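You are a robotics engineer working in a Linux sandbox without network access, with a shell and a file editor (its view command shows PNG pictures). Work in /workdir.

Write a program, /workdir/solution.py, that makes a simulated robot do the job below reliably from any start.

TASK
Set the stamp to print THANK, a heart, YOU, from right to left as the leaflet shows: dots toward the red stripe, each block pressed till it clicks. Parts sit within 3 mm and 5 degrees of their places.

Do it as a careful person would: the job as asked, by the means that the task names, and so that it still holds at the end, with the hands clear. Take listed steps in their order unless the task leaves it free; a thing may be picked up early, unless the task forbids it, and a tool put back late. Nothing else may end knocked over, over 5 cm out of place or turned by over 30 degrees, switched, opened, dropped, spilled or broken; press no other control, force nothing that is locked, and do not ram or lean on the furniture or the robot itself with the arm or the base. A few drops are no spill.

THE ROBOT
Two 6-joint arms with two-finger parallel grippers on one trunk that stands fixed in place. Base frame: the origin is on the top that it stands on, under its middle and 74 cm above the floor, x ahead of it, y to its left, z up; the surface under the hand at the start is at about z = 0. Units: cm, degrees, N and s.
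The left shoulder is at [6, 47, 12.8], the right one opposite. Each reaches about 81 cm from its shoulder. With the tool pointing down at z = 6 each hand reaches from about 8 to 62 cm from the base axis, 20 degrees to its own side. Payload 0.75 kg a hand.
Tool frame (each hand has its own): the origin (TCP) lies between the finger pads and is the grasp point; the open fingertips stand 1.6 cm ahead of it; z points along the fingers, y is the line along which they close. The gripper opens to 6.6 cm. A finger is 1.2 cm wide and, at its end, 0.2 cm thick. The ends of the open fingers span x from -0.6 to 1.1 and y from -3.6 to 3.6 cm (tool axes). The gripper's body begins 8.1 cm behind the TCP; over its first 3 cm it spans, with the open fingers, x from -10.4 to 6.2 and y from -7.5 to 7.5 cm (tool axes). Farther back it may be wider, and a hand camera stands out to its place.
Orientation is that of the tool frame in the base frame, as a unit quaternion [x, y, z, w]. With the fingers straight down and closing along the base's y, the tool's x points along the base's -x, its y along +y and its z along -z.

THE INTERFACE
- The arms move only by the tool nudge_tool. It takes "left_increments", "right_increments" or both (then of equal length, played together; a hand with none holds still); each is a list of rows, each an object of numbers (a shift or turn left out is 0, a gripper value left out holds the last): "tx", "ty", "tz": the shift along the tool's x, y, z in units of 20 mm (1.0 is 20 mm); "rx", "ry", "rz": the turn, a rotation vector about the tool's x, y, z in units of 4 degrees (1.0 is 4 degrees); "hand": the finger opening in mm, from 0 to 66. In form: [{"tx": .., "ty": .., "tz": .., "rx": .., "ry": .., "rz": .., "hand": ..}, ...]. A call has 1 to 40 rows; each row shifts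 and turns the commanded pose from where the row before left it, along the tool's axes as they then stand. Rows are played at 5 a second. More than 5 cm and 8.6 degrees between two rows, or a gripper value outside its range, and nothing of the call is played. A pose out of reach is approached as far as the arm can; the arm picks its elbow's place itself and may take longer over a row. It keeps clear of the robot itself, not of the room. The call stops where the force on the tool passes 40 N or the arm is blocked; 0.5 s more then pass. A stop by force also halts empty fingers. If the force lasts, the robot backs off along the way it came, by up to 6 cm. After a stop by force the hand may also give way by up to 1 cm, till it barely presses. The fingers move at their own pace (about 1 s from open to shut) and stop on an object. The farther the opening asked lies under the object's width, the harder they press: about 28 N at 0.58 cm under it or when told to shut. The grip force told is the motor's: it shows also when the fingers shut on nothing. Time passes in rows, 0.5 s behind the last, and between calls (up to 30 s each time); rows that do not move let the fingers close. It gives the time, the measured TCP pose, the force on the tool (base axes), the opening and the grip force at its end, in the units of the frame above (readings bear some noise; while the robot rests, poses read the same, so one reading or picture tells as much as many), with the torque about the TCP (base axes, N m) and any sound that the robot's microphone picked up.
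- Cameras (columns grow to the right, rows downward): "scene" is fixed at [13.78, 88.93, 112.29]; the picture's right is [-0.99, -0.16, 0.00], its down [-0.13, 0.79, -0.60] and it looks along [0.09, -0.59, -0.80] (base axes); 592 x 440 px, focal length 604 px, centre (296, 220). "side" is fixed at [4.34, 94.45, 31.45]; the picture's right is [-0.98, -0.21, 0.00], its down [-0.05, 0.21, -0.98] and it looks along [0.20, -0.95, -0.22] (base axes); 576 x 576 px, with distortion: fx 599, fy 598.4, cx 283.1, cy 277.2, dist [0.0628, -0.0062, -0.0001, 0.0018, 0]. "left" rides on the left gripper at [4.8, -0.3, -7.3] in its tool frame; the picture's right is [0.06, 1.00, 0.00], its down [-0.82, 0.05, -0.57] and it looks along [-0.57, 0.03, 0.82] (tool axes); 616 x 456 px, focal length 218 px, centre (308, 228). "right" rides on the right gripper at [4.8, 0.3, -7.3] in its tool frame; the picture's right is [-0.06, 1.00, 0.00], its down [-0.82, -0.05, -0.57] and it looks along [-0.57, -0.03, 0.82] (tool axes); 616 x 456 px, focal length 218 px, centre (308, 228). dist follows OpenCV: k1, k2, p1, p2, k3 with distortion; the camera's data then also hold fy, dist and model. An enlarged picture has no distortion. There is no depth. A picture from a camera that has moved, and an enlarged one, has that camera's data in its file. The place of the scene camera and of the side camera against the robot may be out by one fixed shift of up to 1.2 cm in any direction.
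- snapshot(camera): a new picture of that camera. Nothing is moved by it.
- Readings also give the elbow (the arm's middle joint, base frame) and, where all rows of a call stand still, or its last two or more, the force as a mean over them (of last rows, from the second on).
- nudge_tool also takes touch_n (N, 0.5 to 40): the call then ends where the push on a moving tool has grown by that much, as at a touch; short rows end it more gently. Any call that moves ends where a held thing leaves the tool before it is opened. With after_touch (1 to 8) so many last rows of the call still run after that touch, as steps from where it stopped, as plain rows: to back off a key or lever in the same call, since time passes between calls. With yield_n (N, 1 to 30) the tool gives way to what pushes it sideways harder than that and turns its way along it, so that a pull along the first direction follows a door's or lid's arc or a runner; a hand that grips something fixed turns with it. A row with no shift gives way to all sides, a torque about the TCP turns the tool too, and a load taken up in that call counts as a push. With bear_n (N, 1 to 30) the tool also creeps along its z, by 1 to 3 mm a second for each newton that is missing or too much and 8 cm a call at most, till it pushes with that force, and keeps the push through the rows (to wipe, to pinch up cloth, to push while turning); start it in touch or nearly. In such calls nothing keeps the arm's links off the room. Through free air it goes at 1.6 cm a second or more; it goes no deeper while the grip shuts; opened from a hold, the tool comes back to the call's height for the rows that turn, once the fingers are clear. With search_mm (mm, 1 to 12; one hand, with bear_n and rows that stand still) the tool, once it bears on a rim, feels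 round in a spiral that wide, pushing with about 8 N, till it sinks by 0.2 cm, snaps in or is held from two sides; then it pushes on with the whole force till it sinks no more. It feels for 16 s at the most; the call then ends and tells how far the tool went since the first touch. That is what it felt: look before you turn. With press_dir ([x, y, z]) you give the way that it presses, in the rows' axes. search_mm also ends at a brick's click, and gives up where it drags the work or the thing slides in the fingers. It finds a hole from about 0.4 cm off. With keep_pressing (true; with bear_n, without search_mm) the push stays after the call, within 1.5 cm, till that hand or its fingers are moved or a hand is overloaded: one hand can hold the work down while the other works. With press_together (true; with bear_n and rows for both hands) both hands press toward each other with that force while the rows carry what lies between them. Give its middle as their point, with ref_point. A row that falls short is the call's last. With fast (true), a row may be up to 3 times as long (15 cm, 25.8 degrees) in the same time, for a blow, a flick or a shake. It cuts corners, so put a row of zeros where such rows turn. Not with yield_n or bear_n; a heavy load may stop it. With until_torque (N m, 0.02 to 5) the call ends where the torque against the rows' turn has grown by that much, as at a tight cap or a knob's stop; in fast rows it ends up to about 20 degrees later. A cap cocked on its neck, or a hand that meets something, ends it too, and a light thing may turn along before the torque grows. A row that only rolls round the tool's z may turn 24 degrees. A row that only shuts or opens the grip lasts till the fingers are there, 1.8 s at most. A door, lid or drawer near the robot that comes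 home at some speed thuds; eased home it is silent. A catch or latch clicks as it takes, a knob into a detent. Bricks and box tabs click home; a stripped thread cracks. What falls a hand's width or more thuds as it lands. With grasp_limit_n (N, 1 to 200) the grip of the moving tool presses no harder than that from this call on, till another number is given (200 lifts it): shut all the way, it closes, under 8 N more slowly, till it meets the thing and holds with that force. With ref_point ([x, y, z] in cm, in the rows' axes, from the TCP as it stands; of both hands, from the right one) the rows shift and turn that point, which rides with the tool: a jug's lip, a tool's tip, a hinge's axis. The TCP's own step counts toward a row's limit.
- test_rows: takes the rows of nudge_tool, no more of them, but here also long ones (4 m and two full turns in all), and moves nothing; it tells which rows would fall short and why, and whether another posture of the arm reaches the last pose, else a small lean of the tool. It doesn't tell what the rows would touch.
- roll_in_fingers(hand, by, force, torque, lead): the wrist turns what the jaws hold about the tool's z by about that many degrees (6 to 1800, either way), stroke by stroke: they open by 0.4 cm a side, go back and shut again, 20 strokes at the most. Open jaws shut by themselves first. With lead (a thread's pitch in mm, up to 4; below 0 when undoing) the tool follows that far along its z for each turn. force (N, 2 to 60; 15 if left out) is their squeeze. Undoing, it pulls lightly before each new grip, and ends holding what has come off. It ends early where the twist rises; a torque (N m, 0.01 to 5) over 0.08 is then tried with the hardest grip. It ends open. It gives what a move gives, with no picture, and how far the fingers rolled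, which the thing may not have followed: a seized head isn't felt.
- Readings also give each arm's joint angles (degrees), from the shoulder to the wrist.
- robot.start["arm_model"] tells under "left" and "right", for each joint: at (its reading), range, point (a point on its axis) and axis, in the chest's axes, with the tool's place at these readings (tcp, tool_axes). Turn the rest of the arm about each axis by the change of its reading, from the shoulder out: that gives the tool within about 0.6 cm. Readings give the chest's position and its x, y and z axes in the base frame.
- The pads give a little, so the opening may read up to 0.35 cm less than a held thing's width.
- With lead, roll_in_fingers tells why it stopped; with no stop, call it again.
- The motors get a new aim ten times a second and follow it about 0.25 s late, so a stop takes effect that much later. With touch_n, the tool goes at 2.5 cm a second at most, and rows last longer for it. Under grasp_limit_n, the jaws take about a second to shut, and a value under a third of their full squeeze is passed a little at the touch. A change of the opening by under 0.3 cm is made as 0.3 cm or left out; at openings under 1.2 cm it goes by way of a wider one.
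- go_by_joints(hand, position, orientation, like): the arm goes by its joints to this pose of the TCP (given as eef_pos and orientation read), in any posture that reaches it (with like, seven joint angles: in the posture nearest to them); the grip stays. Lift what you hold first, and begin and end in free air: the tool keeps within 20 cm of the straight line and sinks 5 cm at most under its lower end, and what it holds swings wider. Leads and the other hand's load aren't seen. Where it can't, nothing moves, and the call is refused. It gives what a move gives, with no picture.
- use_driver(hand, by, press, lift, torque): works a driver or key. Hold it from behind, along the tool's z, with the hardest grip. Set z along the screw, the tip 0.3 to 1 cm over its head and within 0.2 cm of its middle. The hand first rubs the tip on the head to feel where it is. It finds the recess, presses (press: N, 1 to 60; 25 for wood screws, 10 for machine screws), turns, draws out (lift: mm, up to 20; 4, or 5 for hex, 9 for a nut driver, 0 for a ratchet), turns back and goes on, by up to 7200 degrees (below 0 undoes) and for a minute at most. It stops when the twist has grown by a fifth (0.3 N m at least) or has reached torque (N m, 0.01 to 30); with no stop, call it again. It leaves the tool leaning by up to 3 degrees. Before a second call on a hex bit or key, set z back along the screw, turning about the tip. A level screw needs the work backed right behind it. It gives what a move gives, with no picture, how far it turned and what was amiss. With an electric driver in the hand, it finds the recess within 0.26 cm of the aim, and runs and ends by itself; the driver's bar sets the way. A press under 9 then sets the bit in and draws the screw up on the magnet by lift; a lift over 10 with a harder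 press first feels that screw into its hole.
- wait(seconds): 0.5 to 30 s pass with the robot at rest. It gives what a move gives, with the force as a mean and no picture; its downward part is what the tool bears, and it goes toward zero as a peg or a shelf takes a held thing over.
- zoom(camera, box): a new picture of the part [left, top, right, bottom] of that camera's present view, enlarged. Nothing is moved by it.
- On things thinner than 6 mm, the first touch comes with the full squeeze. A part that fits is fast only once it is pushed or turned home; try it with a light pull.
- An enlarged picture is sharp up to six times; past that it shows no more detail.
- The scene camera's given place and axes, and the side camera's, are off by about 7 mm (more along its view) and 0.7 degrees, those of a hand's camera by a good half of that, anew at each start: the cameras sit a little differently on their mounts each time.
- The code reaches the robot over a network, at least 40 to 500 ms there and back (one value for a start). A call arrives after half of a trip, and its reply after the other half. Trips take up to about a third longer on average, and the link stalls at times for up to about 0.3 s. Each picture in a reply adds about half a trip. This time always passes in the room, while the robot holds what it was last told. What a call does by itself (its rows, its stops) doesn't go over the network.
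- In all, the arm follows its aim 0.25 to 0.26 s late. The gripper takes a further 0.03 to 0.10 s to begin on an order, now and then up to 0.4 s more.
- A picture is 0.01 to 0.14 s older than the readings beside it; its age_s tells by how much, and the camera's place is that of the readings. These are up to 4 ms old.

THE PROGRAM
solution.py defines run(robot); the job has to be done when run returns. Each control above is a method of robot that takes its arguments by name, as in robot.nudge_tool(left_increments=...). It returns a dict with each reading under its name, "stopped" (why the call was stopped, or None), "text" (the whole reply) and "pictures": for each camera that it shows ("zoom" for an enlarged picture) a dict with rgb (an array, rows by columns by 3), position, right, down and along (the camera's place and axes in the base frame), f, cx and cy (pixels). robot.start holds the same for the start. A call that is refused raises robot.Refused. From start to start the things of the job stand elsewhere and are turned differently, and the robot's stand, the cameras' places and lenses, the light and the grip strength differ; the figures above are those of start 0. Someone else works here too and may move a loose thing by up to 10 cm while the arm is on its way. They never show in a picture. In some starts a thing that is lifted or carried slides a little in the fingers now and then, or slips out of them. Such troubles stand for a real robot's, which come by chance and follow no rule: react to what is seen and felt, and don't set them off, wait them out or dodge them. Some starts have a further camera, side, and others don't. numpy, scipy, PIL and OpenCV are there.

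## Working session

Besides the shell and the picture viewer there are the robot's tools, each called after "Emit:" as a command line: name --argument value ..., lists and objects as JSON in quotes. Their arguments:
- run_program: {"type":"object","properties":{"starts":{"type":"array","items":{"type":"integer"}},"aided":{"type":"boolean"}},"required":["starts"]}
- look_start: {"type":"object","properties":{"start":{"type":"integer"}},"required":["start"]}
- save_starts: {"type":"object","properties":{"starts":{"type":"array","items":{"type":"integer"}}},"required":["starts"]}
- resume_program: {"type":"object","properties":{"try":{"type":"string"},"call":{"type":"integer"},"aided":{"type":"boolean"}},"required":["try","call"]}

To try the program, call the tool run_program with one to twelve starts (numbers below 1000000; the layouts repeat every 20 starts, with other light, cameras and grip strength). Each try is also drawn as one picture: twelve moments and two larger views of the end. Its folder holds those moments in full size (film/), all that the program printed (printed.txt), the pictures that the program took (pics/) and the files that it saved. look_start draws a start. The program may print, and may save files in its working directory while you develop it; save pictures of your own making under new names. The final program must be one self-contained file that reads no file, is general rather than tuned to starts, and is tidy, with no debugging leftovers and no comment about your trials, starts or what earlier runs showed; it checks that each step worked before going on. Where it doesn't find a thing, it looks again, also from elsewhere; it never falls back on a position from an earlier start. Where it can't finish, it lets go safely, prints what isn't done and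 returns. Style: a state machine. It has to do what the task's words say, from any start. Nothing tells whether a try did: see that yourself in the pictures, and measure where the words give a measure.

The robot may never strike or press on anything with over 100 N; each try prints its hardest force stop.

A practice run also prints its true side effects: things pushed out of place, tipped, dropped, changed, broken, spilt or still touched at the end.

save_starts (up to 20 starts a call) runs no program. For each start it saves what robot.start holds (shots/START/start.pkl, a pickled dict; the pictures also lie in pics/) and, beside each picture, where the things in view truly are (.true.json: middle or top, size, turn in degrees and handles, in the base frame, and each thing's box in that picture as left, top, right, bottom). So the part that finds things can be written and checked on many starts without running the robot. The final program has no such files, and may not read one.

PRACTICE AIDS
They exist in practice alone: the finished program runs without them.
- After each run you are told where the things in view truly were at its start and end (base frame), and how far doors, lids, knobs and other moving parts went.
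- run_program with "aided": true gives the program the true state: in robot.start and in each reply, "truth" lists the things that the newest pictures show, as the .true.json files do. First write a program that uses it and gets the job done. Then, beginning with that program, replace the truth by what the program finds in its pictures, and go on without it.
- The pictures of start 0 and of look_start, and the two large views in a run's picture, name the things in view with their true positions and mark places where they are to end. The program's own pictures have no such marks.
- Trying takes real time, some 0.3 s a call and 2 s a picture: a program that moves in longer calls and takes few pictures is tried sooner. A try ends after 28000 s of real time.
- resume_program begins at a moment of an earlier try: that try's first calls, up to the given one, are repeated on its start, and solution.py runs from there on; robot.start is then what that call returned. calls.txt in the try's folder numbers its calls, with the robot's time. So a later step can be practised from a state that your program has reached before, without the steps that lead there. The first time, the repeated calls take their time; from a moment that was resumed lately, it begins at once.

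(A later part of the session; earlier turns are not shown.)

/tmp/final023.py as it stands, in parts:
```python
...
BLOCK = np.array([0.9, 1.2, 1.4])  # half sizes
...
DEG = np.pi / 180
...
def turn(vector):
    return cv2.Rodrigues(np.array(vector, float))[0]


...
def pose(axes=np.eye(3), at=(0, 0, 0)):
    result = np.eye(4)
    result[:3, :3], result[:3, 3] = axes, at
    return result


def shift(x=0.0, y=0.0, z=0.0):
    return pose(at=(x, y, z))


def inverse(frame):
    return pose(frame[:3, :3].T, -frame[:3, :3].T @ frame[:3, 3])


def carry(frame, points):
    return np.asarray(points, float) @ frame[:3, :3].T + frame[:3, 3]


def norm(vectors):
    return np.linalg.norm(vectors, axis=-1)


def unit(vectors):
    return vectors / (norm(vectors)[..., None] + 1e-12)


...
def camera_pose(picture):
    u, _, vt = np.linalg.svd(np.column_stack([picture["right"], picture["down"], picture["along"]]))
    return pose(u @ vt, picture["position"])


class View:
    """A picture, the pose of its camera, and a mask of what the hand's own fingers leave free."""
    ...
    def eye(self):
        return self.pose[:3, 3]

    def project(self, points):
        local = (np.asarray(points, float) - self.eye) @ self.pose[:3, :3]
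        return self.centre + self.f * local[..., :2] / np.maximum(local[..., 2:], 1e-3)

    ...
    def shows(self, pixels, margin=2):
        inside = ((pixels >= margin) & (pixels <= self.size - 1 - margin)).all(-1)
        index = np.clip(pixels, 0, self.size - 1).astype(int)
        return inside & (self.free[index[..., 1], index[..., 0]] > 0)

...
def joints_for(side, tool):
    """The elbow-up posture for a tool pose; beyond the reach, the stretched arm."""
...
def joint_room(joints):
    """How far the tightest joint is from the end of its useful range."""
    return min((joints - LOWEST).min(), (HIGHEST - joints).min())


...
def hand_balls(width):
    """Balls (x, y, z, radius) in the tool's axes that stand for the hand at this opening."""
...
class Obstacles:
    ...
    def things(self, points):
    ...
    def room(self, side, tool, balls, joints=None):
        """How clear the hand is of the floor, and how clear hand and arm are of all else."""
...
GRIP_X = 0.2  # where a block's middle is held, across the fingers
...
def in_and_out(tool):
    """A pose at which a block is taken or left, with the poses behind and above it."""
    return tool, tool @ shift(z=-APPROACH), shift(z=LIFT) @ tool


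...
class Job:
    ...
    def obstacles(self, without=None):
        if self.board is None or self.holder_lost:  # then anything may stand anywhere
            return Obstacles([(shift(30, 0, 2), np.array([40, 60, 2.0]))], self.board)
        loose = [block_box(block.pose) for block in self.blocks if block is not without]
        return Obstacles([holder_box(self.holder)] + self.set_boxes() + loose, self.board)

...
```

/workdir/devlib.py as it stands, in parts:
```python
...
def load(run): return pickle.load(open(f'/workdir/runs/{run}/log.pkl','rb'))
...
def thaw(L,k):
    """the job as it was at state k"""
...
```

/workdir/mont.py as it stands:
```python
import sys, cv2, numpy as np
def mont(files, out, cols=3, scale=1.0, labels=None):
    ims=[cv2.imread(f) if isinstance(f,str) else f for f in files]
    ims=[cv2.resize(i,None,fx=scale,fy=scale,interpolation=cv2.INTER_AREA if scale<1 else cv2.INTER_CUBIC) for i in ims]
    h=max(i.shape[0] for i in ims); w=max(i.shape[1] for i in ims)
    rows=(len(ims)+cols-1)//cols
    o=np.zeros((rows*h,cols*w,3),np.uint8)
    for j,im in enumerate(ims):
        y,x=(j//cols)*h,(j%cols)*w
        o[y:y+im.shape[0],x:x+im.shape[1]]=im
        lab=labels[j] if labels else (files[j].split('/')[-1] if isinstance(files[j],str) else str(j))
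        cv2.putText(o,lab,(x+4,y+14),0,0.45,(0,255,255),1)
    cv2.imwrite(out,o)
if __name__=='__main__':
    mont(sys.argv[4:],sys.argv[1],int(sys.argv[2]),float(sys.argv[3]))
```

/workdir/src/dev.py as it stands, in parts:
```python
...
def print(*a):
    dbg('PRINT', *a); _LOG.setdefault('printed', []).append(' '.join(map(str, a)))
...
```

Emit:
run_program --starts '[101,104,112,113,114,115,116,117,118,119,121,124]'

```text
start 101: the program ran to its end; ended at 1329 s after 951 calls; force stops 0; side effects: none; picture: runs/024_start101/film.png
truly, at the start (base frame, cm): letter a block middle [22.5, 30.7, 2.3], turned -90.0 degrees; heart type block middle [22.5, 20.3, 2.3], turned -90.0 degrees; letter k block middle [5.1, 31.3, 0.9], turned -156.0 degrees; letter n block middle [8.0, 20.1, 0.9], turned -158.0 degrees; letter h block middle [25.3, -9.6, 1.7], turned 43.0 degrees; letter o block middle [24.7, -21.2, 1.7], turned -179.0 degrees; letter t block middle [22.8, -30.2, 1.7], turned 115.0 degrees; letter u block middle [6.9, -11.3, 0.9], turned -175.0 degrees; letter y block middle [9.4, -23.2, 1.5], turned -180.0 degrees; blue project board middle [26.5, 3.0, 0.4], turned -90.0 degrees; letter e block middle [22.5, 25.5, 2.3], turned -90.0 degrees; letter v block middle [15.0, -19.5, 2.3], turned -90.0 degrees; brown type holder middle [18.0, 3.0, 1.9], turned -90.0 degrees; letter l block middle [15.0, 25.5, 2.3], turned -90.0 degrees; stamp leaflet middle [55.8, -1.0, 13.3], turned -93.0 degrees
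truly, at the end (base frame, cm): letter a block middle [18.1, -1.5, 3.5], turned -90.0 degrees; heart type block middle [18.1, 5.1, 3.5], turned -90.0 degrees; letter k block middle [18.1, 2.9, 3.5], turned -90.0 degrees; letter n block middle [18.1, 0.7, 3.5], turned -90.0 degrees; letter h block middle [18.1, -3.7, 3.5], turned -90.0 degrees; letter o block middle [18.1, 9.5, 3.5], turned -90.0 degrees; letter t block middle [18.1, -5.9, 3.5], turned -90.0 degrees; letter u block middle [18.1, 11.7, 3.5], turned -90.0 degrees; letter y block middle [18.1, 7.3, 3.5], turned -90.0 degrees; letter e block middle [22.5, 25.5, 2.3], turned -90.0 degrees; letter l block middle [15.0, 25.5, 2.3], turned -90.0 degrees; letter v block middle [15.0, -19.5, 2.3], turned -90.0 degrees
real 1494 cpu 149 views 232 All nine blocks are set and have clicked.

start 104: the program ran to its end; ended at 1593 s after 1108 calls; force stops 0; side effects: none; picture: runs/024_start104/film.png
truly, at the start (base frame, cm): letter a block middle [29.9, 31.0, 1.7], turned -163.0 degrees; heart type block middle [24.6, 15.6, 1.7], turned -111.0 degrees; letter k block middle [15.5, 32.8, 1.7], turned 94.0 degrees; letter n block middle [15.0, 15.3, 2.3], turned -90.0 degrees; letter h block middle [22.5, -19.3, 2.3], turned -90.0 degrees; letter o block middle [22.5, -24.5, 2.3], turned -90.0 degrees; letter t block middle [27.3, -27.0, 1.7], turned 92.0 degrees; letter u block middle [7.9, -13.0, 0.9], turned 137.0 degrees; letter y block middle [8.4, -31.5, 0.9], turned -107.0 degrees; blue project board middle [26.5, -2.0, 0.4], turned -90.0 degrees; stamp leaflet middle [57.8, 2.8, 13.3], turned -89.0 degrees; letter e block middle [22.5, 20.5, 2.3], turned -90.0 degrees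; letter v block middle [15.0, -24.5, 2.3], turned -90.0 degrees; brown type holder middle [18.0, -2.0, 1.9], turned -90.0 degrees; letter l block middle [15.0, 20.5, 2.3], turned -90.0 degrees
truly, at the end (base frame, cm): letter a block middle [18.1, -6.2, 3.5], turned -90.0 degrees; heart type block middle [18.1, 0.4, 3.5], turned -90.0 degrees; letter k block middle [18.1, -1.8, 3.5], turned -90.0 degrees; letter n block middle [18.1, -4.0, 3.5], turned -90.0 degrees; letter h block middle [18.1, -8.4, 3.5], turned -90.0 degrees; letter o block middle [18.1, 4.8, 3.5], turned -90.0 degrees; letter t block middle [18.1, -10.6, 3.5], turned -90.0 degrees; letter u block middle [18.1, 7.0, 3.5], turned -90.0 degrees; letter y block middle [18.1, 2.6, 3.5], turned -90.0 degrees; letter e block middle [22.5, 20.5, 2.3], turned -90.0 degrees; letter v block middle [15.0, -24.5, 2.3], turned -90.0 degrees; letter l block middle [15.0, 20.5, 2.3], turned -90.0 degrees
real 1697 cpu 171 views 269 All nine blocks are set and have clicked.

start 112: the program ran to its end; ended at 1397 s after 1036 calls; force stops 0; side effects: none; picture: runs/024_start112/film.png
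truly, at the start (base frame, cm): letter a block middle [27.5, 25.7, 2.3], turned -90.0 degrees; heart type block middle [32.1, 7.8, 1.7], turned -164.0 degrees; letter k block middle [23.1, 29.0, 1.7], turned 148.0 degrees; letter n block middle [15.4, 8.8, 1.7], turned -176.0 degrees; letter h block middle [32.5, -17.6, 1.7], turned 161.0 degrees; letter o block middle [27.8, -22.1, 1.7], turned 59.0 degrees; letter t block middle [29.7, -28.9, 1.7], turned -79.0 degrees; letter u block middle [13.4, -19.5, 0.9], turned 172.0 degrees; letter y block middle [16.0, -26.9, 1.7], turned 155.0 degrees; letter e block middle [27.5, 20.5, 2.3], turned -90.0 degrees; blue project board middle [31.5, -2.0, 0.4], turned -90.0 degrees; letter v block middle [20.0, -24.5, 2.3], turned -90.0 degrees; brown type holder middle [23.0, -2.0, 1.9], turned -90.0 degrees; letter l block middle [20.0, 20.5, 2.3], turned -90.0 degrees; stamp leaflet middle [61.0, -5.4, 13.3], turned -88.0 degrees
truly, at the end (base frame, cm): letter a block middle [23.2, -6.6, 3.5], turned -90.0 degrees; heart type block middle [23.1, 0.0, 3.5], turned -90.0 degrees; letter k block middle [23.1, -2.2, 3.5], turned -90.0 degrees; letter n block middle [23.1, -4.4, 3.5], turned -90.0 degrees; letter h block middle [23.2, -8.8, 3.5], turned -90.0 degrees; letter o block middle [23.1, 4.4, 3.5], turned -90.0 degrees; letter t block middle [23.2, -11.0, 3.5], turned -90.0 degrees; letter u block middle [23.1, 6.6, 3.5], turned -90.0 degrees; letter y block middle [23.1, 2.2, 3.5], turned -90.0 degrees; letter e block middle [27.5, 20.5, 2.3], turned -90.0 degrees; letter l block middle [20.0, 20.5, 2.3], turned -90.0 degrees
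real 1539 cpu 159 views 247 All nine blocks are set and have clicked.

start 113: the program ran to its end; ended at 1475 s after 1067 calls; force stops 0; side effects: none; picture: runs/024_start113/film.png
truly, at the start (base frame, cm): letter a block middle [32.5, 30.7, 2.3], turned -90.0 degrees; heart type block middle [37.0, 14.0, 1.7], turned 143.0 degrees; letter k block middle [20.1, 29.8, 1.7], turned 164.0 degrees; letter n block middle [20.3, 11.2, 1.7], turned -166.0 degrees; letter h block middle [37.5, -14.8, 1.7], turned 1.0 degrees; letter o block middle [33.6, -20.2, 1.7], turned 157.0 degrees; letter t block middle [39.4, -31.4, 1.7], turned 129.0 degrees; letter u block middle [27.7, -12.7, 1.7], turned 41.0 degrees; letter y block middle [24.3, -32.0, 1.7], turned -109.0 degrees; letter v block middle [25.0, -19.5, 2.3], turned -90.0 degrees; brown type holder middle [28.0, 3.0, 1.9], turned -90.0 degrees; blue project board middle [36.5, 3.0, 0.4], turned -90.0 degrees; letter e block middle [32.5, 25.5, 2.3], turned -90.0 degrees; letter l block middle [25.0, 25.5, 2.3], turned -90.0 degrees; stamp leaflet middle [67.5, 1.9, 13.3], turned -91.0 degrees
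truly, at the end (base frame, cm): letter a block middle [28.1, -1.4, 3.5], turned -90.0 degrees; heart type block middle [28.1, 5.2, 3.5], turned -90.0 degrees; letter k block middle [28.1, 3.0, 3.5], turned -90.0 degrees; letter n block middle [28.1, 0.8, 3.5], turned -90.0 degrees; letter h block middle [28.1, -3.6, 3.5], turned -90.0 degrees; letter o block middle [28.1, 9.6, 3.5], turned -90.0 degrees; letter t block middle [28.1, -5.8, 3.5], turned -90.0 degrees; letter u block middle [28.1, 11.8, 3.5], turned -90.0 degrees; letter y block middle [28.1, 7.4, 3.5], turned -90.0 degrees; letter e block middle [32.5, 25.5, 2.3], turned -90.0 degrees; letter l block middle [25.0, 25.5, 2.3], turned -90.0 degrees; letter v block middle [25.0, -19.5, 2.3], turned -90.0 degrees; brown type holder middle [28.1, 3.0, 1.9], turned -90.0 degrees
real 1560 cpu 144 views 258 All nine blocks are set and have clicked.

start 114: the program ran to its end; ended at 1547 s after 929 calls; force stops 0; side effects: none; picture: runs/024_start114/film.png
truly, at the start (base frame, cm): letter a block middle [32.7, 29.8, 1.7], turned -89.0 degrees; heart type block middle [36.9, 16.7, 1.7], turned 22.0 degrees; letter k block middle [22.6, 26.1, 1.7], turned -173.0 degrees; letter n block middle [28.7, 14.3, 1.7], turned -124.0 degrees; letter h block middle [32.5, -19.3, 2.3], turned -90.0 degrees; letter o block middle [36.0, -22.9, 1.7], turned -116.0 degrees; letter t block middle [32.6, -35.1, 1.7], turned 129.0 degrees; letter u block middle [17.3, -19.3, 0.9], turned 117.0 degrees; letter y block middle [17.7, -30.2, 0.9], turned 69.0 degrees; brown type holder middle [28.0, -2.0, 1.9], turned -90.0 degrees; blue project board middle [36.5, -2.0, 0.4], turned -90.0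 degrees; letter e block middle [32.5, 20.5, 2.3], turned -90.0 degrees; letter v block middle [25.0, -24.5, 2.3], turned -90.0 degrees; letter l block middle [25.0, 20.5, 2.3], turned -90.0 degrees; stamp leaflet middle [66.5, -7.7, 13.3], turned -94.0 degrees
truly, at the end (base frame, cm): letter a block middle [28.2, -6.5, 3.5], turned -90.0 degrees; heart type block middle [28.2, 0.1, 3.5], turned -90.0 degrees; letter k block middle [28.2, -2.1, 3.5], turned -90.0 degrees; letter n block middle [28.2, -4.3, 3.5], turned -90.0 degrees; letter h block middle [28.2, -8.7, 3.5], turned -90.0 degrees; letter o block middle [28.2, 4.5, 3.5], turned -90.0 degrees; letter t block middle [28.2, -10.9, 3.5], turned -90.0 degrees; letter u block middle [28.2, 6.7, 3.5], turned -90.0 degrees; letter y block middle [28.2, 2.3, 3.5], turned -90.0 degrees; letter v block middle [25.0, -24.5, 2.3], turned -90.0 degrees; letter e block middle [32.5, 20.5, 2.3], turned -90.0 degrees; letter l block middle [25.0, 20.5, 2.3], turned -90.0 degrees
real 1576 cpu 155 views 223 All nine blocks are set and have clicked.

start 115: the program ran to its end; ended at 1239 s after 937 calls; force stops 0; side effects: none; picture: runs/024_start115/film.png
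truly, at the start (base frame, cm): letter a block middle [40.5, 30.0, 1.7], turned -102.0 degrees; heart type block middle [32.5, 20.3, 2.3], turned -90.0 degrees; letter k block middle [24.8, 37.4, 1.7], turned -62.0 degrees; letter n block middle [21.1, 20.6, 1.7], turned 138.0 degrees; letter h block middle [35.6, -10.2, 1.7], turned -97.0 degrees; letter o block middle [36.5, -20.4, 1.7], turned 49.0 degrees; letter t block middle [32.5, -24.7, 2.3], turned -90.0 degrees; letter u block middle [18.8, -16.8, 1.3], turned -174.0 degrees; letter y block middle [18.0, -27.6, 0.9], turned 105.0 degrees; brown type holder middle [28.0, 3.0, 1.9], turned -90.0 degrees; blue project board middle [36.5, 3.0, 0.4], turned -90.0 degrees; letter e block middle [32.5, 25.5, 2.3], turned -90.0 degrees; letter l block middle [25.0, 25.5, 2.3], turned -90.0 degrees; letter v block middle [25.0, -19.5, 2.3], turned -90.0 degrees; stamp leaflet middle [65.3, 11.4, 13.3], turned -91.0 degrees
truly, at the end (base frame, cm): letter a block middle [28.1, -1.5, 3.5], turned -90.0 degrees; heart type block middle [28.1, 5.1, 3.5], turned -90.0 degrees; letter k block middle [28.1, 2.9, 3.5], turned -90.0 degrees; letter n block middle [28.1, 0.7, 3.5], turned -90.0 degrees; letter h block middle [28.2, -3.7, 3.5], turned -90.0 degrees; letter o block middle [28.1, 9.5, 3.5], turned -90.0 degrees; letter t block middle [28.2, -5.9, 3.5], turned -90.0 degrees; letter u block middle [28.1, 11.7, 3.5], turned -90.0 degrees; letter y block middle [28.1, 7.3, 3.5], turned -90.0 degrees; letter e block middle [32.5, 25.5, 2.3], turned -90.0 degrees; letter l block middle [25.0, 25.5, 2.3], turned -90.0 degrees; letter v block middle [25.0, -19.5, 2.3], turned -90.0 degrees
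real 1420 cpu 138 views 223 All nine blocks are set and have clicked.

start 116: the program ran to its end; ended at 1784 s after 1095 calls; force stops 0; side effects: none; picture: runs/024_start116/film.png
truly, at the start (base frame, cm): letter a block middle [42.4, 30.8, 1.7], turned -143.0 degrees; heart type block middle [34.6, 15.2, 1.7], turned -144.0 degrees; letter k block middle [23.5, 35.5, 1.7], turned 95.0 degrees; letter n block middle [19.5, 22.8, 1.6], turned -180.0 degrees; letter h block middle [34.1, -7.2, 1.7], turned -57.0 degrees; letter o block middle [34.5, -21.1, 1.7], turned 137.0 degrees; letter t block middle [34.3, -29.3, 1.7], turned -80.0 degrees; letter u block middle [16.0, -13.9, 0.9], turned 99.0 degrees; letter y block middle [23.0, -26.5, 1.7], turned -128.0 degrees; letter v block middle [25.0, -19.5, 2.3], turned -90.0 degrees; brown type holder middle [28.0, 3.0, 1.9], turned -90.0 degrees; blue project board middle [36.5, 3.0, 0.4], turned -90.0 degrees; letter e block middle [32.5, 25.5, 2.3], turned -90.0 degrees; letter l block middle [25.0, 25.5, 2.3], turned -90.0 degrees; stamp leaflet middle [67.7, 3.9, 13.3], turned -88.0 degrees
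truly, at the end (base frame, cm): letter a block middle [28.3, -1.5, 3.5], turned -90.0 degrees; heart type block middle [28.3, 5.1, 3.5], turned -90.0 degrees; letter k block middle [28.3, 2.9, 3.5], turned -90.0 degrees; letter n block middle [28.3, 0.7, 3.5], turned -90.0 degrees; letter h block middle [28.3, -3.7, 3.5], turned -90.0 degrees; letter o block middle [28.3, 9.5, 3.5], turned -90.0 degrees; letter t block middle [28.3, -5.9, 3.5], turned -90.0 degrees; letter u block middle [28.3, 11.7, 3.5], turned -90.0 degrees; letter y block middle [28.3, 7.3, 3.5], turned -90.0 degrees; letter e block middle [32.5, 25.5, 2.3], turned -90.0 degrees; letter l block middle [25.0, 25.5, 2.3], turned -90.0 degrees; letter v block middle [25.0, -19.5, 2.3], turned -90.0 degrees
real 1714 cpu 158 views 266 All nine blocks are set and have clicked.

start 117: the program ran to its end; ended at 1599 s after 1137 calls; force stops 0; side effects: none; picture: runs/024_start117/film.png
truly, at the start (base frame, cm): letter a block middle [32.1, 27.0, 1.7], turned -57.0 degrees; heart type block middle [37.5, 18.0, 1.7], turned 82.0 degrees; letter k block middle [18.4, 30.5, 1.3], turned -180.0 degrees; letter n block middle [20.3, 11.6, 1.7], turned 158.0 degrees; letter h block middle [36.5, -17.6, 1.7], turned -38.0 degrees; letter o block middle [33.0, -29.3, 1.7], turned -108.0 degrees; letter t block middle [35.1, -33.6, 1.7], turned -94.0 degrees; letter u block middle [28.0, -15.8, 1.7], turned -120.0 degrees; letter y block middle [21.0, -31.8, 1.7], turned 152.0 degrees; brown type holder middle [28.0, -2.0, 1.9], turned -90.0 degrees; blue project board middle [36.5, -2.0, 0.4], turned -90.0 degrees; letter e block middle [32.5, 20.5, 2.3], turned -90.0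 degrees; letter v block middle [25.0, -24.5, 2.3], turned -90.0 degrees; letter l block middle [25.0, 20.5, 2.3], turned -90.0 degrees; stamp leaflet middle [66.4, -0.2, 13.3], turned -92.0 degrees
truly, at the end (base frame, cm): letter a block middle [28.3, -6.3, 3.5], turned -90.0 degrees; heart type block middle [28.3, 0.3, 3.5], turned -90.0 degrees; letter k block middle [28.3, -1.9, 3.5], turned -90.0 degrees; letter n block middle [28.3, -4.1, 3.5], turned -90.0 degrees; letter h block middle [28.3, -8.5, 3.5], turned -90.0 degrees; letter o block middle [28.3, 4.7, 3.5], turned -90.0 degrees; letter t block middle [28.3, -10.7, 3.5], turned -90.0 degrees; letter u block middle [28.3, 6.9, 3.5], turned -90.0 degrees; letter y block middle [28.3, 2.5, 3.5], turned -90.0 degrees; letter v block middle [25.0, -24.5, 2.3], turned -90.0 degrees; letter e block middle [32.5, 20.5, 2.3], turned -90.0 degrees; letter l block middle [25.0, 20.5, 2.3], turned -90.0 degrees
real 1693 cpu 215 views 272 All nine blocks are set and have clicked.

start 118: the program ran to its end; ended at 1518 s after 911 calls; force stops 0; side effects: none; picture: runs/024_start118/film.png
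truly, at the start (base frame, cm): letter a block middle [24.7, 29.6, 1.7], turned -156.0 degrees; heart type block middle [22.5, 20.3, 2.3], turned -90.0 degrees; letter k block middle [12.5, 36.3, 1.7], turned 19.0 degrees; letter n block middle [5.6, 21.4, 0.9], turned -60.0 degrees; letter h block middle [24.1, -15.1, 1.7], turned -50.0 degrees; letter o block middle [22.5, -19.5, 2.3], turned -90.0 degrees; letter t block middle [27.7, -25.6, 1.7], turned -43.0 degrees; letter u block middle [15.5, -11.2, 1.7], turned 92.0 degrees; letter y block middle [8.7, -22.6, 0.9], turned -91.0 degrees; letter e block middle [22.5, 25.5, 2.3], turned -90.0 degrees; stamp leaflet middle [56.7, 6.6, 13.3], turned -90.0 degrees; letter v block middle [15.0, -19.5, 2.3], turned -90.0 degrees; blue project board middle [26.5, 3.0, 0.4], turned -90.0 degrees; letter l block middle [15.0, 25.5, 2.3], turned -90.0 degrees; brown type holder middle [18.0, 3.0, 1.9], turned -90.0 degrees
truly, at the end (base frame, cm): letter a block middle [18.2, -1.6, 3.5], turned -90.0 degrees; heart type block middle [18.2, 5.0, 3.5], turned -90.0 degrees; letter k block middle [18.2, 2.8, 3.5], turned -90.0 degrees; letter n block middle [18.2, 0.6, 3.5], turned -90.0 degrees; letter h block middle [18.2, -3.8, 3.5], turned -90.0 degrees; letter o block middle [18.2, 9.4, 3.5], turned -90.0 degrees; letter t block middle [18.2, -6.0, 3.5], turned -90.0 degrees; letter u block middle [18.2, 11.6, 3.5], turned -90.0 degrees; letter y block middle [18.2, 7.2, 3.5], turned -90.0 degrees; letter e block middle [22.5, 25.5, 2.3], turned -90.0 degrees; letter l block middle [15.0, 25.5, 2.3], turned -90.0 degrees; letter v block middle [15.0, -19.5, 2.3], turned -90.0 degrees
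real 1567 cpu 128 views 219 All nine blocks are set and have clicked.

start 119: the program ran to its end; ended at 1286 s after 956 calls; force stops 0; side effects: none; picture: runs/024_start119/film.png
truly, at the start (base frame, cm): letter a block middle [30.1, 27.6, 1.7], turned 148.0 degrees; heart type block middle [24.8, 10.9, 1.7], turned -137.0 degrees; letter k block middle [11.1, 31.2, 1.7], turned -167.0 degrees; letter n block middle [10.4, 21.1, 1.7], turned -174.0 degrees; letter h block middle [25.5, -12.0, 1.7], turned -9.0 degrees; letter o block middle [22.9, -21.1, 1.7], turned -110.0 degrees; letter t block middle [22.5, -24.7, 2.3], turned -90.0 degrees; letter u block middle [7.4, -11.4, 0.9], turned -78.0 degrees; letter y block middle [6.4, -26.7, 0.9], turned 99.0 degrees; blue project board middle [26.5, 3.0, 0.4], turned -90.0 degrees; letter e block middle [22.5, 25.5, 2.3], turned -90.0 degrees; stamp leaflet middle [55.4, -1.5, 13.3], turned -87.0 degrees; brown type holder middle [18.0, 3.0, 1.9], turned -90.0 degrees; letter v block middle [15.0, -19.5, 2.3], turned -90.0 degrees; letter l block middle [15.0, 25.5, 2.3], turned -90.0 degrees
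truly, at the end (base frame, cm): letter a block middle [18.1, -1.5, 3.5], turned -90.0 degrees; heart type block middle [18.0, 5.1, 3.5], turned -90.0 degrees; letter k block middle [18.0, 2.9, 3.5], turned -90.0 degrees; letter n block middle [18.0, 0.7, 3.5], turned -90.0 degrees; letter h block middle [18.1, -3.7, 3.5], turned -90.0 degrees; letter o block middle [18.0, 9.5, 3.5], turned -90.0 degrees; letter t block middle [18.1, -5.9, 3.5], turned -90.0 degrees; letter u block middle [18.0, 11.7, 3.5], turned -90.0 degrees; letter y block middle [18.0, 7.3, 3.5], turned -90.0 degrees; letter e block middle [22.5, 25.5, 2.3], turned -90.0 degrees; letter l block middle [15.0, 25.5, 2.3], turned -90.0 degrees; letter v block middle [15.0, -19.5, 2.3], turned -90.0 degrees
real 1468 cpu 151 views 233 All nine blocks are set and have clicked.

start 121: the program ran to its end; ended at 1190 s after 910 calls; force stops 0; side effects: none; picture: runs/024_start121/film.png
truly, at the start (base frame, cm): letter a block middle [22.5, 30.7, 2.3], turned -90.0 degrees; heart type block middle [22.5, 20.3, 2.3], turned -90.0 degrees; letter k block middle [5.1, 31.3, 0.9], turned -156.0 degrees; letter n block middle [8.0, 20.1, 0.9], turned -158.0 degrees; letter h block middle [25.3, -9.6, 1.7], turned 43.0 degrees; letter o block middle [24.7, -21.2, 1.7], turned -179.0 degrees; letter t block middle [22.8, -30.2, 1.7], turned 115.0 degrees; letter u block middle [6.9, -11.3, 0.9], turned -175.0 degrees; letter y block middle [9.4, -23.2, 1.5], turned -180.0 degrees; letter v block middle [15.0, -19.5, 2.3], turned -90.0 degrees; letter e block middle [22.5, 25.5, 2.3], turned -90.0 degrees; blue project board middle [26.5, 3.0, 0.4], turned -90.0 degrees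; stamp leaflet middle [55.8, -1.0, 13.3], turned -93.0 degrees; brown type holder middle [18.0, 3.0, 1.9], turned -90.0 degrees; letter l block middle [15.0, 25.5, 2.3], turned -90.0 degrees
truly, at the end (base frame, cm): letter a block middle [18.1, -1.6, 3.5], turned -90.0 degrees; heart type block middle [18.1, 5.0, 3.5], turned -90.0 degrees; letter k block middle [18.1, 2.8, 3.5], turned -90.0 degrees; letter n block middle [18.1, 0.6, 3.5], turned -90.0 degrees; letter h block middle [18.1, -3.8, 3.5], turned -90.0 degrees; letter o block middle [18.1, 9.4, 3.5], turned -90.0 degrees; letter t block middle [18.1, -6.0, 3.5], turned -90.0 degrees; letter u block middle [18.1, 11.6, 3.5], turned -90.0 degrees; letter y block middle [18.1, 7.2, 3.5], turned -90.0 degrees; letter e block middle [22.5, 25.5, 2.3], turned -90.0 degrees; letter l block middle [15.0, 25.5, 2.3], turned -90.0 degrees; letter v block middle [15.0, -19.5, 2.3], turned -90.0 degrees
real 1400 cpu 142 views 216 All nine blocks are set and have clicked.

start 124: the program ran to its end; ended at 1415 s after 1003 calls; force stops 0; side effects: none; picture: runs/024_start124/film.png
truly, at the start (base frame, cm): letter a block middle [29.9, 31.0, 1.7], turned -163.0 degrees; heart type block middle [24.6, 15.6, 1.7], turned -111.0 degrees; letter k block middle [15.5, 32.8, 1.7], turned 94.0 degrees; letter n block middle [15.0, 15.3, 2.3], turned -90.0 degrees; letter h block middle [22.5, -19.3, 2.3], turned -90.0 degrees; letter o block middle [22.5, -24.5, 2.3], turned -90.0 degrees; letter t block middle [27.3, -27.0, 1.7], turned 92.0 degrees; letter u block middle [7.9, -13.0, 0.9], turned 137.0 degrees; letter y block middle [8.4, -31.5, 0.9], turned -107.0 degrees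; letter e block middle [22.5, 20.5, 2.3], turned -90.0 degrees; blue project board middle [26.5, -2.0, 0.4], turned -90.0 degrees; stamp leaflet middle [57.8, 2.8, 13.3], turned -89.0 degrees; letter l block middle [15.0, 20.5, 2.3], turned -90.0 degrees; brown type holder middle [18.0, -2.0, 1.9], turned -90.0 degrees; letter v block middle [15.0, -24.5, 2.3], turned -90.0 degrees
truly, at the end (base frame, cm): letter a block middle [18.2, -6.3, 3.5], turned -90.0 degrees; heart type block middle [18.2, 0.3, 3.5], turned -90.0 degrees; letter k block middle [18.2, -1.9, 3.5], turned -90.0 degrees; letter n block middle [18.2, -4.1, 3.5], turned -90.0 degrees; letter h block middle [18.2, -8.5, 3.5], turned -90.0 degrees; letter o block middle [18.2, 4.7, 3.5], turned -90.0 degrees; letter t block middle [18.2, -10.7, 3.5], turned -90.0 degrees; letter u block middle [18.2, 6.9, 3.5], turned -90.0 degrees; letter y block middle [18.2, 2.5, 3.5], turned -90.0 degrees; letter e block middle [22.5, 20.5, 2.3], turned -90.0 degrees; letter v block middle [15.0, -24.5, 2.3], turned -90.0 degrees; letter l block middle [15.0, 20.5, 2.3], turned -90.0 degrees
real 1537 cpu 155 views 239 All nine blocks are set and have clicked.
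```

```bash
cd /workdir && cat runs/023_start101/pics/$(ls runs/023_start101/pics | grep zoom.json | head -1); echo; ls runs/023_start101/pics | wc -l; cat > t41.py <<'E'
from devlib import *
import json,os
run=sys.argv[1]; P=np.array(eval(sys.argv[2]))
fs=sorted(glob.glob(f'runs/{run}/pics/*.json'),key=lambda f:int(os.path.basename(f).split('_')[0]))
hit=[]
for f in fs:
    d=json.load(open(f)); d=d.get('camera',d)
    if 'position' not in d: print(d); break
    im=cv2.imread(f[:-5]+'.png')
    v=View(dict(rgb=im[:,:,::-1],f=d['f'],cx=d['cx'],cy=d['cy']),camera_pose(d))
    loc=carry(inverse(v.pose),P); p=v.project(P)
    if loc[2]>0 and v.shows(p[None])[0] and norm(loc)<60: hit.append((os.path.basename(f)[:-5],norm(loc),p,v,im))
print([(h[0],round(h[1])) for h in hit])
E
python3 t41.py 023_start101 "(-1.5,37.7,0.9)"; grep -n -E "K " runs/024_start101/dev.txt | cut -c1-140 | head -20
```

```text
{"position": [27.19, 42.11, 31.25], "right": [-0.0563, 0.9983, -0.0105], "down": [0.8201, 0.0522, 0.5699], "along": [0.5695, 0.0235, -0.8216], "f": 539.2, "cx": 297.5, "cy": 245.0, "age_s": 0.018}
736
[('021_left', 51), ('024_left', 46), ('042_left', 53), ('056_right', 51), ('059_right', 52), ('063_right', 59), ('067_right', 43), ('070_right', 48), ('116_left', 39), ('120_left', 42), ('254_left', 37), ('258_left', 40), ('284_zoom', 32), ('288_zoom', 40), ('291_zoom', 32), ('294_zoom', 26), ('379_right', 51), ('382_right', 54), ('391_right', 53), ('405_right', 54), ('414_right', 53), ('427_right', 51), ('430_right', 54), ('440_right', 53), ('502_right', 49), ('505_right', 52), ('514_right', 51), ('552_left', 47), ('586_left', 27), ('629_left', 47), ('662_zoom', 32), ('665_zoom', 40), ('668_zoom', 31), ('672_zoom', 32), ('676_zoom', 40), ('679_zoom', 32), ('682_zoom', 25), ('694_left',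 41), ('697_left', 36), ('700_left', 43), ('747_zoom', 32), ('750_zoom', 40), ('753_zoom', 32), ('756_zoom', 25), ('760_zoom', 32), ('763_zoom', 26), ('766_zoom', 40), ('769_left', 45), ('784_left', 45), ('817_zoom', 32), ('820_zoom', 40), ('823_zoom', 32), ('827_zoom', 32), ('830_zoom', 40), ('833_zoom', 32), ('836_zoom', 25), ('854_left', 44), ('905_zoom', 32), ('908_zoom', 25), ('911_zoom', 40), ('915_zoom', 32), ('918_zoom', 40), ('921_zoom', 32), ('924_zoom', 25), ('940_left', 39), ('943_left', 43), ('1014_zoom', 32), ('1018_zoom', 26), ('1021_zoom', 40), ('1025_zoom', 32), ('1028_zoom', 25), ('1031_zoom', 40), ('1046_left', 37), ('1049_left', 40), ('1138_zoom', 32), ('1141_zoom', 25), ('1144_zoom', 40), ('1148_zoom', 32), ('1151_zoom', 40), ('1154_zoom', 32), ('1157_zoom', 26), ('1175_left', 42), ('1239_zoom', 33), ('1242_zoom', 40), ('1245_zoom', 32), ('1248_zoom', 25), ('1252_zoom', 32), ('1255_zoom', 25), ('1258_zoom', 40), ('1273_left', 40), ('1276_left', 41)]
41:[142 237s]    view 44 K [ 5.41 31.35  1.01] [ 0.95  0.32 -0.  ] tilt 0 K
353:[486 682s] pick K left lean 38 2.4 4.4 2.74 goal [33.02 34.17  2.2 ]
357:[487 682s] pick K left lean 45 2.4 4.4 2.78 goal [33.   32.17  2.2 ]
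361:[488 682s] pick K left lean 52 2.4 3.6 3.4 goal [35.02 34.15  2.2 ]
365:[489 682s] pick K left lean 15 2.4 4.4 1.32 goal [33.02 34.17  1.7 ]
369:[490 682s] pick K left lean 15 2.4 4.4 1.33 goal [34.88 20.15  1.7 ]
373:[491 682s] pick K left lean 0 2.4 4.4 1.48 goal [32.9  22.17  1.7 ]
377:[492 682s] pick K left lean 30 2.4 4.4 1.23 goal [33.04 36.17  1.7 ]
381:[493 682s] pick K left lean 0 2.4 4.4 1.52 goal [32.81 12.17  1.7 ]
385:[494 682s] pick K left lean 30 2.4 4.4 1.46 goal [34.96 28.15  1.7 ]
389:[495 682s] pick K left lean 15 3.0 5.0 2.01 goal [33.02 34.17  1.7 ]
390:[498 698s]    view 124 K [ 5.45 31.23  0.91] [ 0.95  0.32 -0.  ] tilt 0 None
410:[522 726s]    view 130 K [33.01 34.24  1.53] [ 0.7   0.71 -0.  ] tilt 0 None
412:[522 726s] pick K left lean 38 2.4 4.4 1.41 goal [34.98 30.15  2.2 ]
413:[525 732s]    view 131 K [33.01 34.26  1.46] [ 0.7   0.71 -0.  ] tilt 0 K
435:[552 766s]    view 137 K [35.14 30.09  1.93] [ 0. -0.  1.] tilt 0 K
437:[552 766s] pick K left lean 0 2.4 4.4 0.81 goal None
438:[555 772s]    view 138 K [35.16 30.09  2.01] [ 0. -0.  1.] tilt 0 K
775:[945 1320s]    final 229 4 K [0.61 0.11 0.54]
```

```bash
cd /workdir && cat >> t41.py <<'E'
want=sys.argv[3].split(',') if len(sys.argv)>3 else []
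ims=[];lab=[]
for n,dist,p,v,im in hit:
    if n in want:
        im=(255*(im/255)**.7).astype(np.uint8); cv2.circle(im,tuple(p.astype(int).tolist()),4,(0,255,0),1); ims.append(im); lab.append(n+str(v.eye.round(0)))
if ims: mont(ims,'v/a.jpg',3,.8,lab)
E
python3 t41.py 023_start101 "(-1.5,37.7,0.9)" 120_left,254_left,284_zoom,288_zoom,294_zoom,586_left,662_zoom,682_zoom,1255_zoom >/dev/null
```

```text
(no output)
```

View /workdir/v/a.jpg

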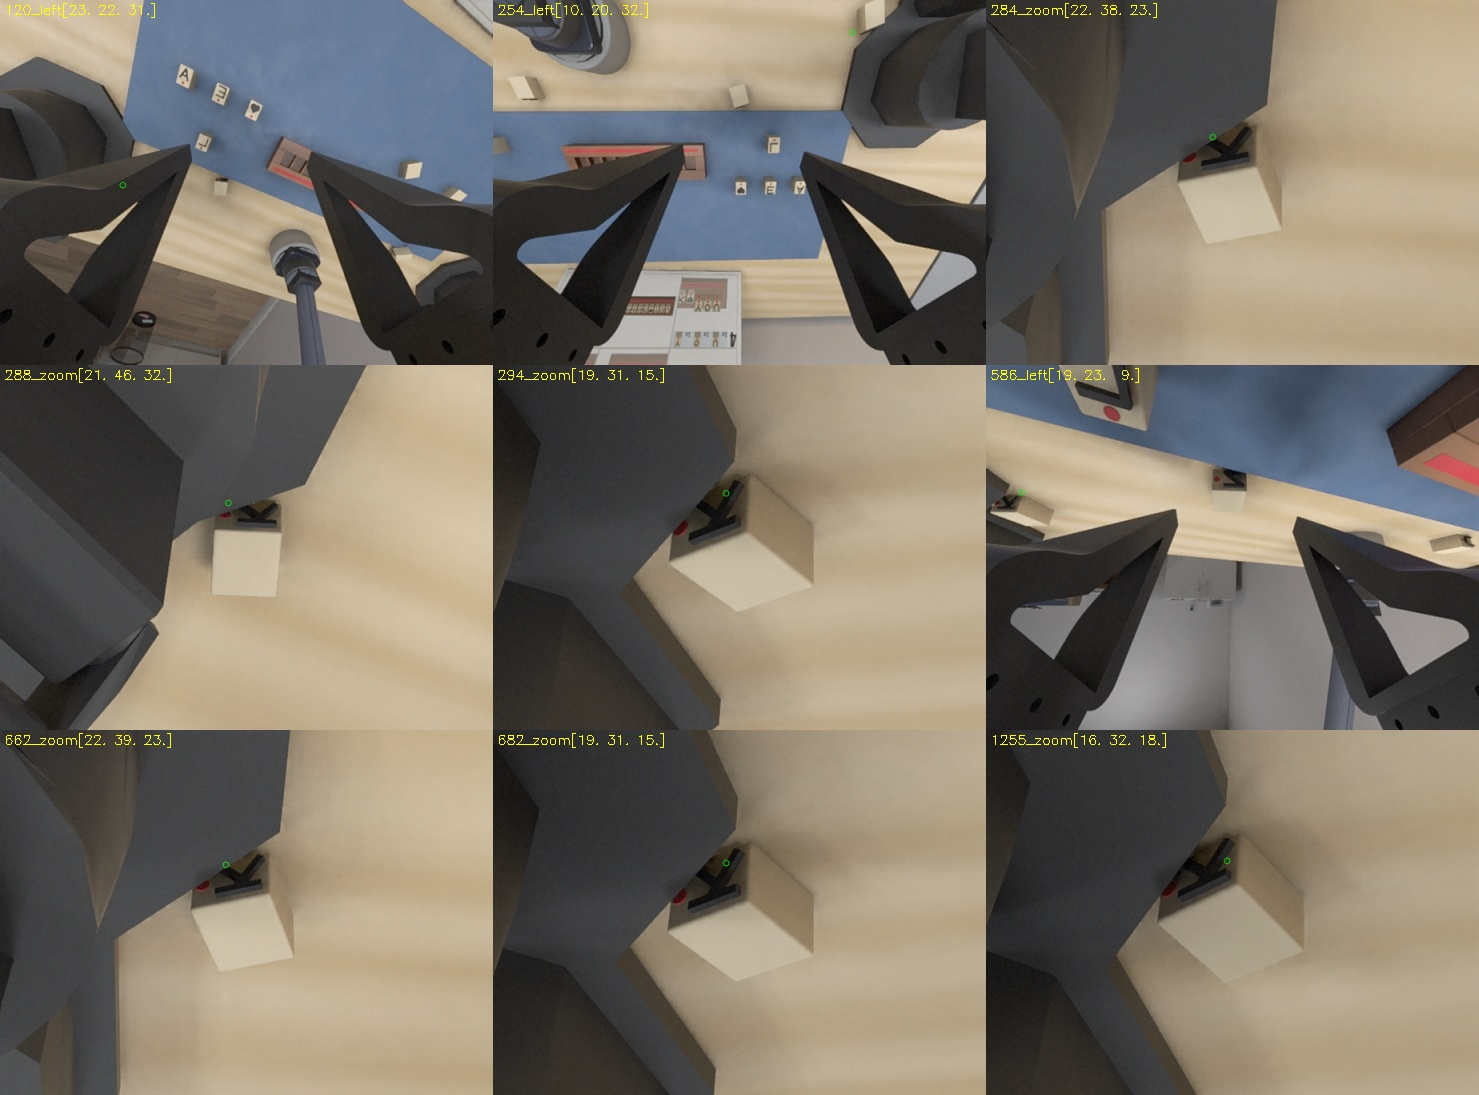

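```bash
cd /workdir && cat > t42.py <<'E'
from devlib import *
import json
L=load('024_start101'); k=[i for i,s in enumerate(L['states']) if s[1]=='plan'][8]; job=thaw(L,k)
arm=job.arms[0]; arm.barred=[]
job.blocks=[b for b in job.blocks if b.letter not in ('K','N')]
frame=pose(turn(15*DEG*Z)@turn(np.pi/2*Y),(-1.5,37.7,.9))
obs=job.obstacles()
print(arm.offsets/DEG, frame[:3,2])
for closing,side,lean in product((1,2),(1,-1),(0,15,-15,30,-30,45,-45)):
    axis = side * frame[:3, closing]; ahead = turn(lean * DEG * axis) @ unit(axis * axis[2] - Z)
    for depth in (1.4,2.2):
        tool = pose(np.column_stack([np.cross(axis, ahead), axis, ahead]), frame[:3,3]) @ shift(-GRIP_X, 0, -depth)
        ts=in_and_out(tool); span=2*BLOCK[closing]
        print(closing,side,lean,depth,(joints_for('left',tool)/DEG).round(0),[round(joint_room(joints_for('left',t))/DEG) for t in ts],np.min([obs.room('left',t,hand_balls(span+.7)) for t in ts],axis=0), 'fixed',min((obs.things(carry(t,hand_balls(span+.7)[:,:3]))-hand_balls(span+.7)[:,3]).min() for t in ts).round(2))
E
python3 t42.py; python3 - <<'E'
import pickle,glob
s=pickle.load(open(sorted(glob.glob('/workdir/shots/*/start.pkl'))[0],'rb'))
for j in s['arm_model']['left']['joints'] if 'joints' in s['arm_model']['left'] else s['arm_model']['left'].items(): print(j)
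E
```

```text
[-1.19  0.83 -0.38  1.57 -1.93  1.42] [0.97 0.26 0.  ]
1 1 0 1.4 [-128.  -33.  162.    0.   51. -143.] [6, 11, 10] [ 0.7  -1.02] fixed -1.02
1 1 0 2.2 [-128.  -35.  161.    0.   54. -143.] [7, 12, 12] [ 1.5  -1.02] fixed -1.02
1 1 15 1.4 [-104.  -44.  169.  -17.   49. -109.] [-1, 5, 5] [ 0.5  -6.28] fixed -2.56
1 1 15 2.2 [-103.  -47.  168.  -17.   53. -108.] [0, 6, 6] [ 1.27 -6.81] fixed -2.31
1 1 -15 1.4 [-140.  -19.  155.    7.   58. -160.] [8, 9, 10] [ 0.53 -0.65] fixed -0.65
1 1 -15 2.2 [-140.  -21.  154.    7.   60. -159.] [9, 8, 10] [ 1.3  -0.16] fixed -0.16
1 1 30 1.4 [-65. -41. 173. -35.  59. -59.] [-5, 1, 0] [ 0.33 -4.96] fixed -4.96
1 1 30 2.2 [-62. -43. 172. -33.  63. -59.] [-4, 2, 1] [ 1.02 -5.1 ] fixed -5.1
1 1 -30 1.4 [-146.   -6.  148.   10.   67. -167.] [1, 1, 2] [ 0.38 -0.73] fixed -0.73
1 1 -30 2.2 [-146.   -6.  147.   10.   69. -167.] [1, 1, 2] [ 1.07 -0.55] fixed -0.55
1 1 45 1.4 [-37. -18. 173. -39.  62. -21.] [-5, 0, -2] [ 0.19 -5.86] fixed -5.86
1 1 45 2.2 [-34. -20. 172. -36.  66. -22.] [-4, 2, -1] [ 0.76 -5.96] fixed -5.96
1 1 -45 1.4 [-149.    8.  141.   12.   76. -171.] [-3, -3, -2] [ 0.26 -0.8 ] fixed -0.8
1 1 -45 2.2 [-149.    7.  139.   11.   77. -171.] [-3, -3, -2] [ 0.83 -0.57] fixed -0.57
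1 -1 0 1.4 [-129.  -32.  162.    0.   51.   36.] [6, 12, 11] [ 0.7 -0.5] fixed -0.5
1 -1 0 2.2 [-129.  -34.  161.    0.   53.   36.] [7, 13, 12] [ 1.5  -0.17] fixed -0.17
1 -1 15 1.4 [-140.  -18.  155.    7.   58.   20.] [10, 8, 10] [ 0.5  -0.64] fixed -0.64
1 -1 15 2.2 [-141.  -20.  154.    7.   60.   20.] [9, 8, 9] [ 1.27 -0.17] fixed -0.17
1 -1 -15 1.4 [-106.  -44.  168.  -17.   49.   69.] [0, 5, 5] [ 0.53 -5.96] fixed -2.19
1 -1 -15 2.2 [-105.  -46.  167.  -16.   52.   69.] [1, 6, 6] [ 1.3  -6.53] fixed -2.21
1 -1 30 1.4 [-146.   -5.  147.   10.   66.   12.] [4, 2, 4] [ 0.33 -0.74] fixed -0.74
1 -1 30 2.2 [-146.   -5.  146.   10.   68.   13.] [4, 2, 4] [ 1.02 -0.58] fixed -0.58
1 -1 -30 1.4 [-68. -42. 173. -36.  59. 118.] [-5, 1, 0] [ 0.38 -4.76] fixed -4.76
1 -1 -30 2.2 [-65. -44. 172. -34.  63. 119.] [-4, 2, 2] [ 1.07 -4.8 ] fixed -4.8
1 -1 45 1.4 [-149.    9.  140.   11.   75.    8.] [1, -1, 1] [ 0.19 -0.72] fixed -0.72
1 -1 45 2.2 [-150.    8.  139.   11.   77.    9.] [0, -1, 0] [ 0.76 -0.56] fixed -0.56
1 -1 -45 1.4 [-38. -20. 173. -39.  63. 157.] [-5, 0, -2] [ 0.26 -5.94] fixed -5.94
1 -1 -45 2.2 [-35. -22. 172. -36.  67. 156.] [-4, 2, -1] [ 0.83 -5.91] fixed -5.91
2 1 0 1.4 [-128.  -33.  162.    0.   51.  -53.] [6, 11, 11] [ 0.7  -0.66] fixed -0.66
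2 1 0 2.2 [-128.  -34.  161.    0.   53.  -53.] [7, 13, 12] [ 1.5  -0.66] fixed -0.66
2 1 15 1.4 [-112.  -20.  156.  -11.   57.  -30.] [12, 17, 16] [ 0.5  -0.51] fixed -0.51
2 1 15 2.2 [-112.  -22.  155.  -10.   59.  -30.] [13, 19, 17] [1.27 0.11] fixed 0.11
2 1 -15 1.4 [-155.  -38.  166.   19.   51.  -92.] [-5, -11, -5] [ 0.53 -2.79] fixed -2.79
2 1 -15 2.2 [-156.  -40.  165.   18.   54.  -92.] [-6, -12, -6] [ 1.3  -2.56] fixed -2.56
2 1 30 1.4 [-103.   -7.  150.  -15.   65.  -18.] [18, 24, 21] [ 0.33 -0.5 ] fixed -0.5
2 1 30 2.2 [-103.   -8.  149.  -15.   67.  -19.] [19, 25, 22] [1.02 0.13] fixed 0.13
2 1 -30 1.4 [ 175.  -30.  168.   34.   58. -132.] [-25, -15, -25] [ 0.38 -3.34] fixed -3.34
2 1 -30 2.2 [ 173.  -32.  167.   32.   61. -132.] [-23, -14, -23] [ 1.07 -3.35] fixed -3.35
2 1 45 1.4 [-98.   7. 144. -17.  73. -12.] [24, 31, 26] [ 0.19 -0.48] fixed -0.48
2 1 45 2.2 [-98.   6. 142. -17.  75. -12.] [26, 32, 27] [0.76 0.09] fixed 0.09
2 1 -45 1.4 [ 156.  -11.  167.   38.   63. -159.] [-6, 3, -6] [ 0.26 -4.01] fixed -4.01
2 1 -45 2.2 [ 154.  -13.  166.   36.   66. -158.] [-4, 5, -4] [ 0.83 -3.45] fixed -3.45
2 -1 0 1.4 [-130.  -33.  162.    0.   51.  125.] [6, 11, 10] [ 0.7  -0.69] fixed -0.69
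2 -1 0 2.2 [-130.  -35.  161.    0.   54.  125.] [7, 12, 12] [ 1.5  -0.68] fixed -0.68
2 -1 15 1.4 [-157.  -38.  166.   19.   51.   86.] [-7, -13, -7] [ 0.5  -2.97] fixed -2.97
2 -1 15 2.2 [-158.  -40.  165.   18.   54.   86.] [-8, -15, -8] [ 1.27 -2.77] fixed -2.77
2 -1 -15 1.4 [-113.  -21.  157.  -11.   57.  149.] [11, 17, 15] [ 0.53 -0.48] fixed -0.48
2 -1 -15 2.2 [-112.  -23.  156.  -11.   60.  149.] [12, 18, 16] [1.3 0.1] fixed 0.1
2 -1 30 1.4 [173. -29. 168.  33.  58.  46.] [-23, -14, -23] [ 0.33 -3.35] fixed -3.35
2 -1 30 2.2 [171. -31. 167.  32.  61.  47.] [-21, -12, -21] [ 1.02 -3.34] fixed -3.34
2 -1 -30 1.4 [-104.   -8.  150.  -15.   65.  161.] [7, 8, 10] [ 0.38 -0.45] fixed -0.45
2 -1 -30 2.2 [-103.   -9.  149.  -15.   67.  161.] [7, 8, 10] [1.07 0.07] fixed 0.07
2 -1 45 1.4 [155. -10. 166.  37.  62.  20.] [-5, 4, -5] [ 0.19 -4.3 ] fixed -4.3
2 -1 45 2.2 [153. -11. 165.  35.  65.  21.] [-3, 5, -3] [ 0.76 -3.73] fixed -3.73
2 -1 -45 1.4 [-99.   6. 144. -17.  73. 168.] [0, 1, 3] [ 0.26 -0.41] fixed -0.41
2 -1 -45 2.2 [-98.   5. 143. -17.  75. 168.] [0, 1, 3] [0.83 0.08] fixed 0.08
('at', [23.1, 7.72, 0.0, 81.14, 0.0, 92.41, 22.88])
('range', [[-175.0, 175.0], [-104.0, 70.0], [0.0, 0.0], [2.0, 178.0], [-175.0, 175.0], [-105.0, 126.0], [-175.0, 175.0]])
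('point', [[6.0, 47.0, -4.8], [6.0, 47.0, 0.0], [6.0, 47.0, 0.0], [15.13, 43.1, 28.93], [33.53, 35.26, 29.33], [42.72, 31.34, 29.53], [42.51, 31.43, 19.06]])
('axis', [[0.0, 0.0, -1.0], [0.3923, 0.9198, 0.0], [0.0, 0.0, 0.0], [0.3923, 0.9198, 0.0], [-0.9196, 0.3923, -0.02], [0.3923, 0.9198, 0.0], [0.0203, -0.0087, 0.9998]])
('slides', [False, False, False, False, False, False, False])
('tcp', [42.32, 31.51, 9.56])
('tool_axes', [[-0.9998, 0.0029, 0.0196], [0.0031, 1.0, 0.0086], [-0.0195, 0.0087, -0.9998]])
```

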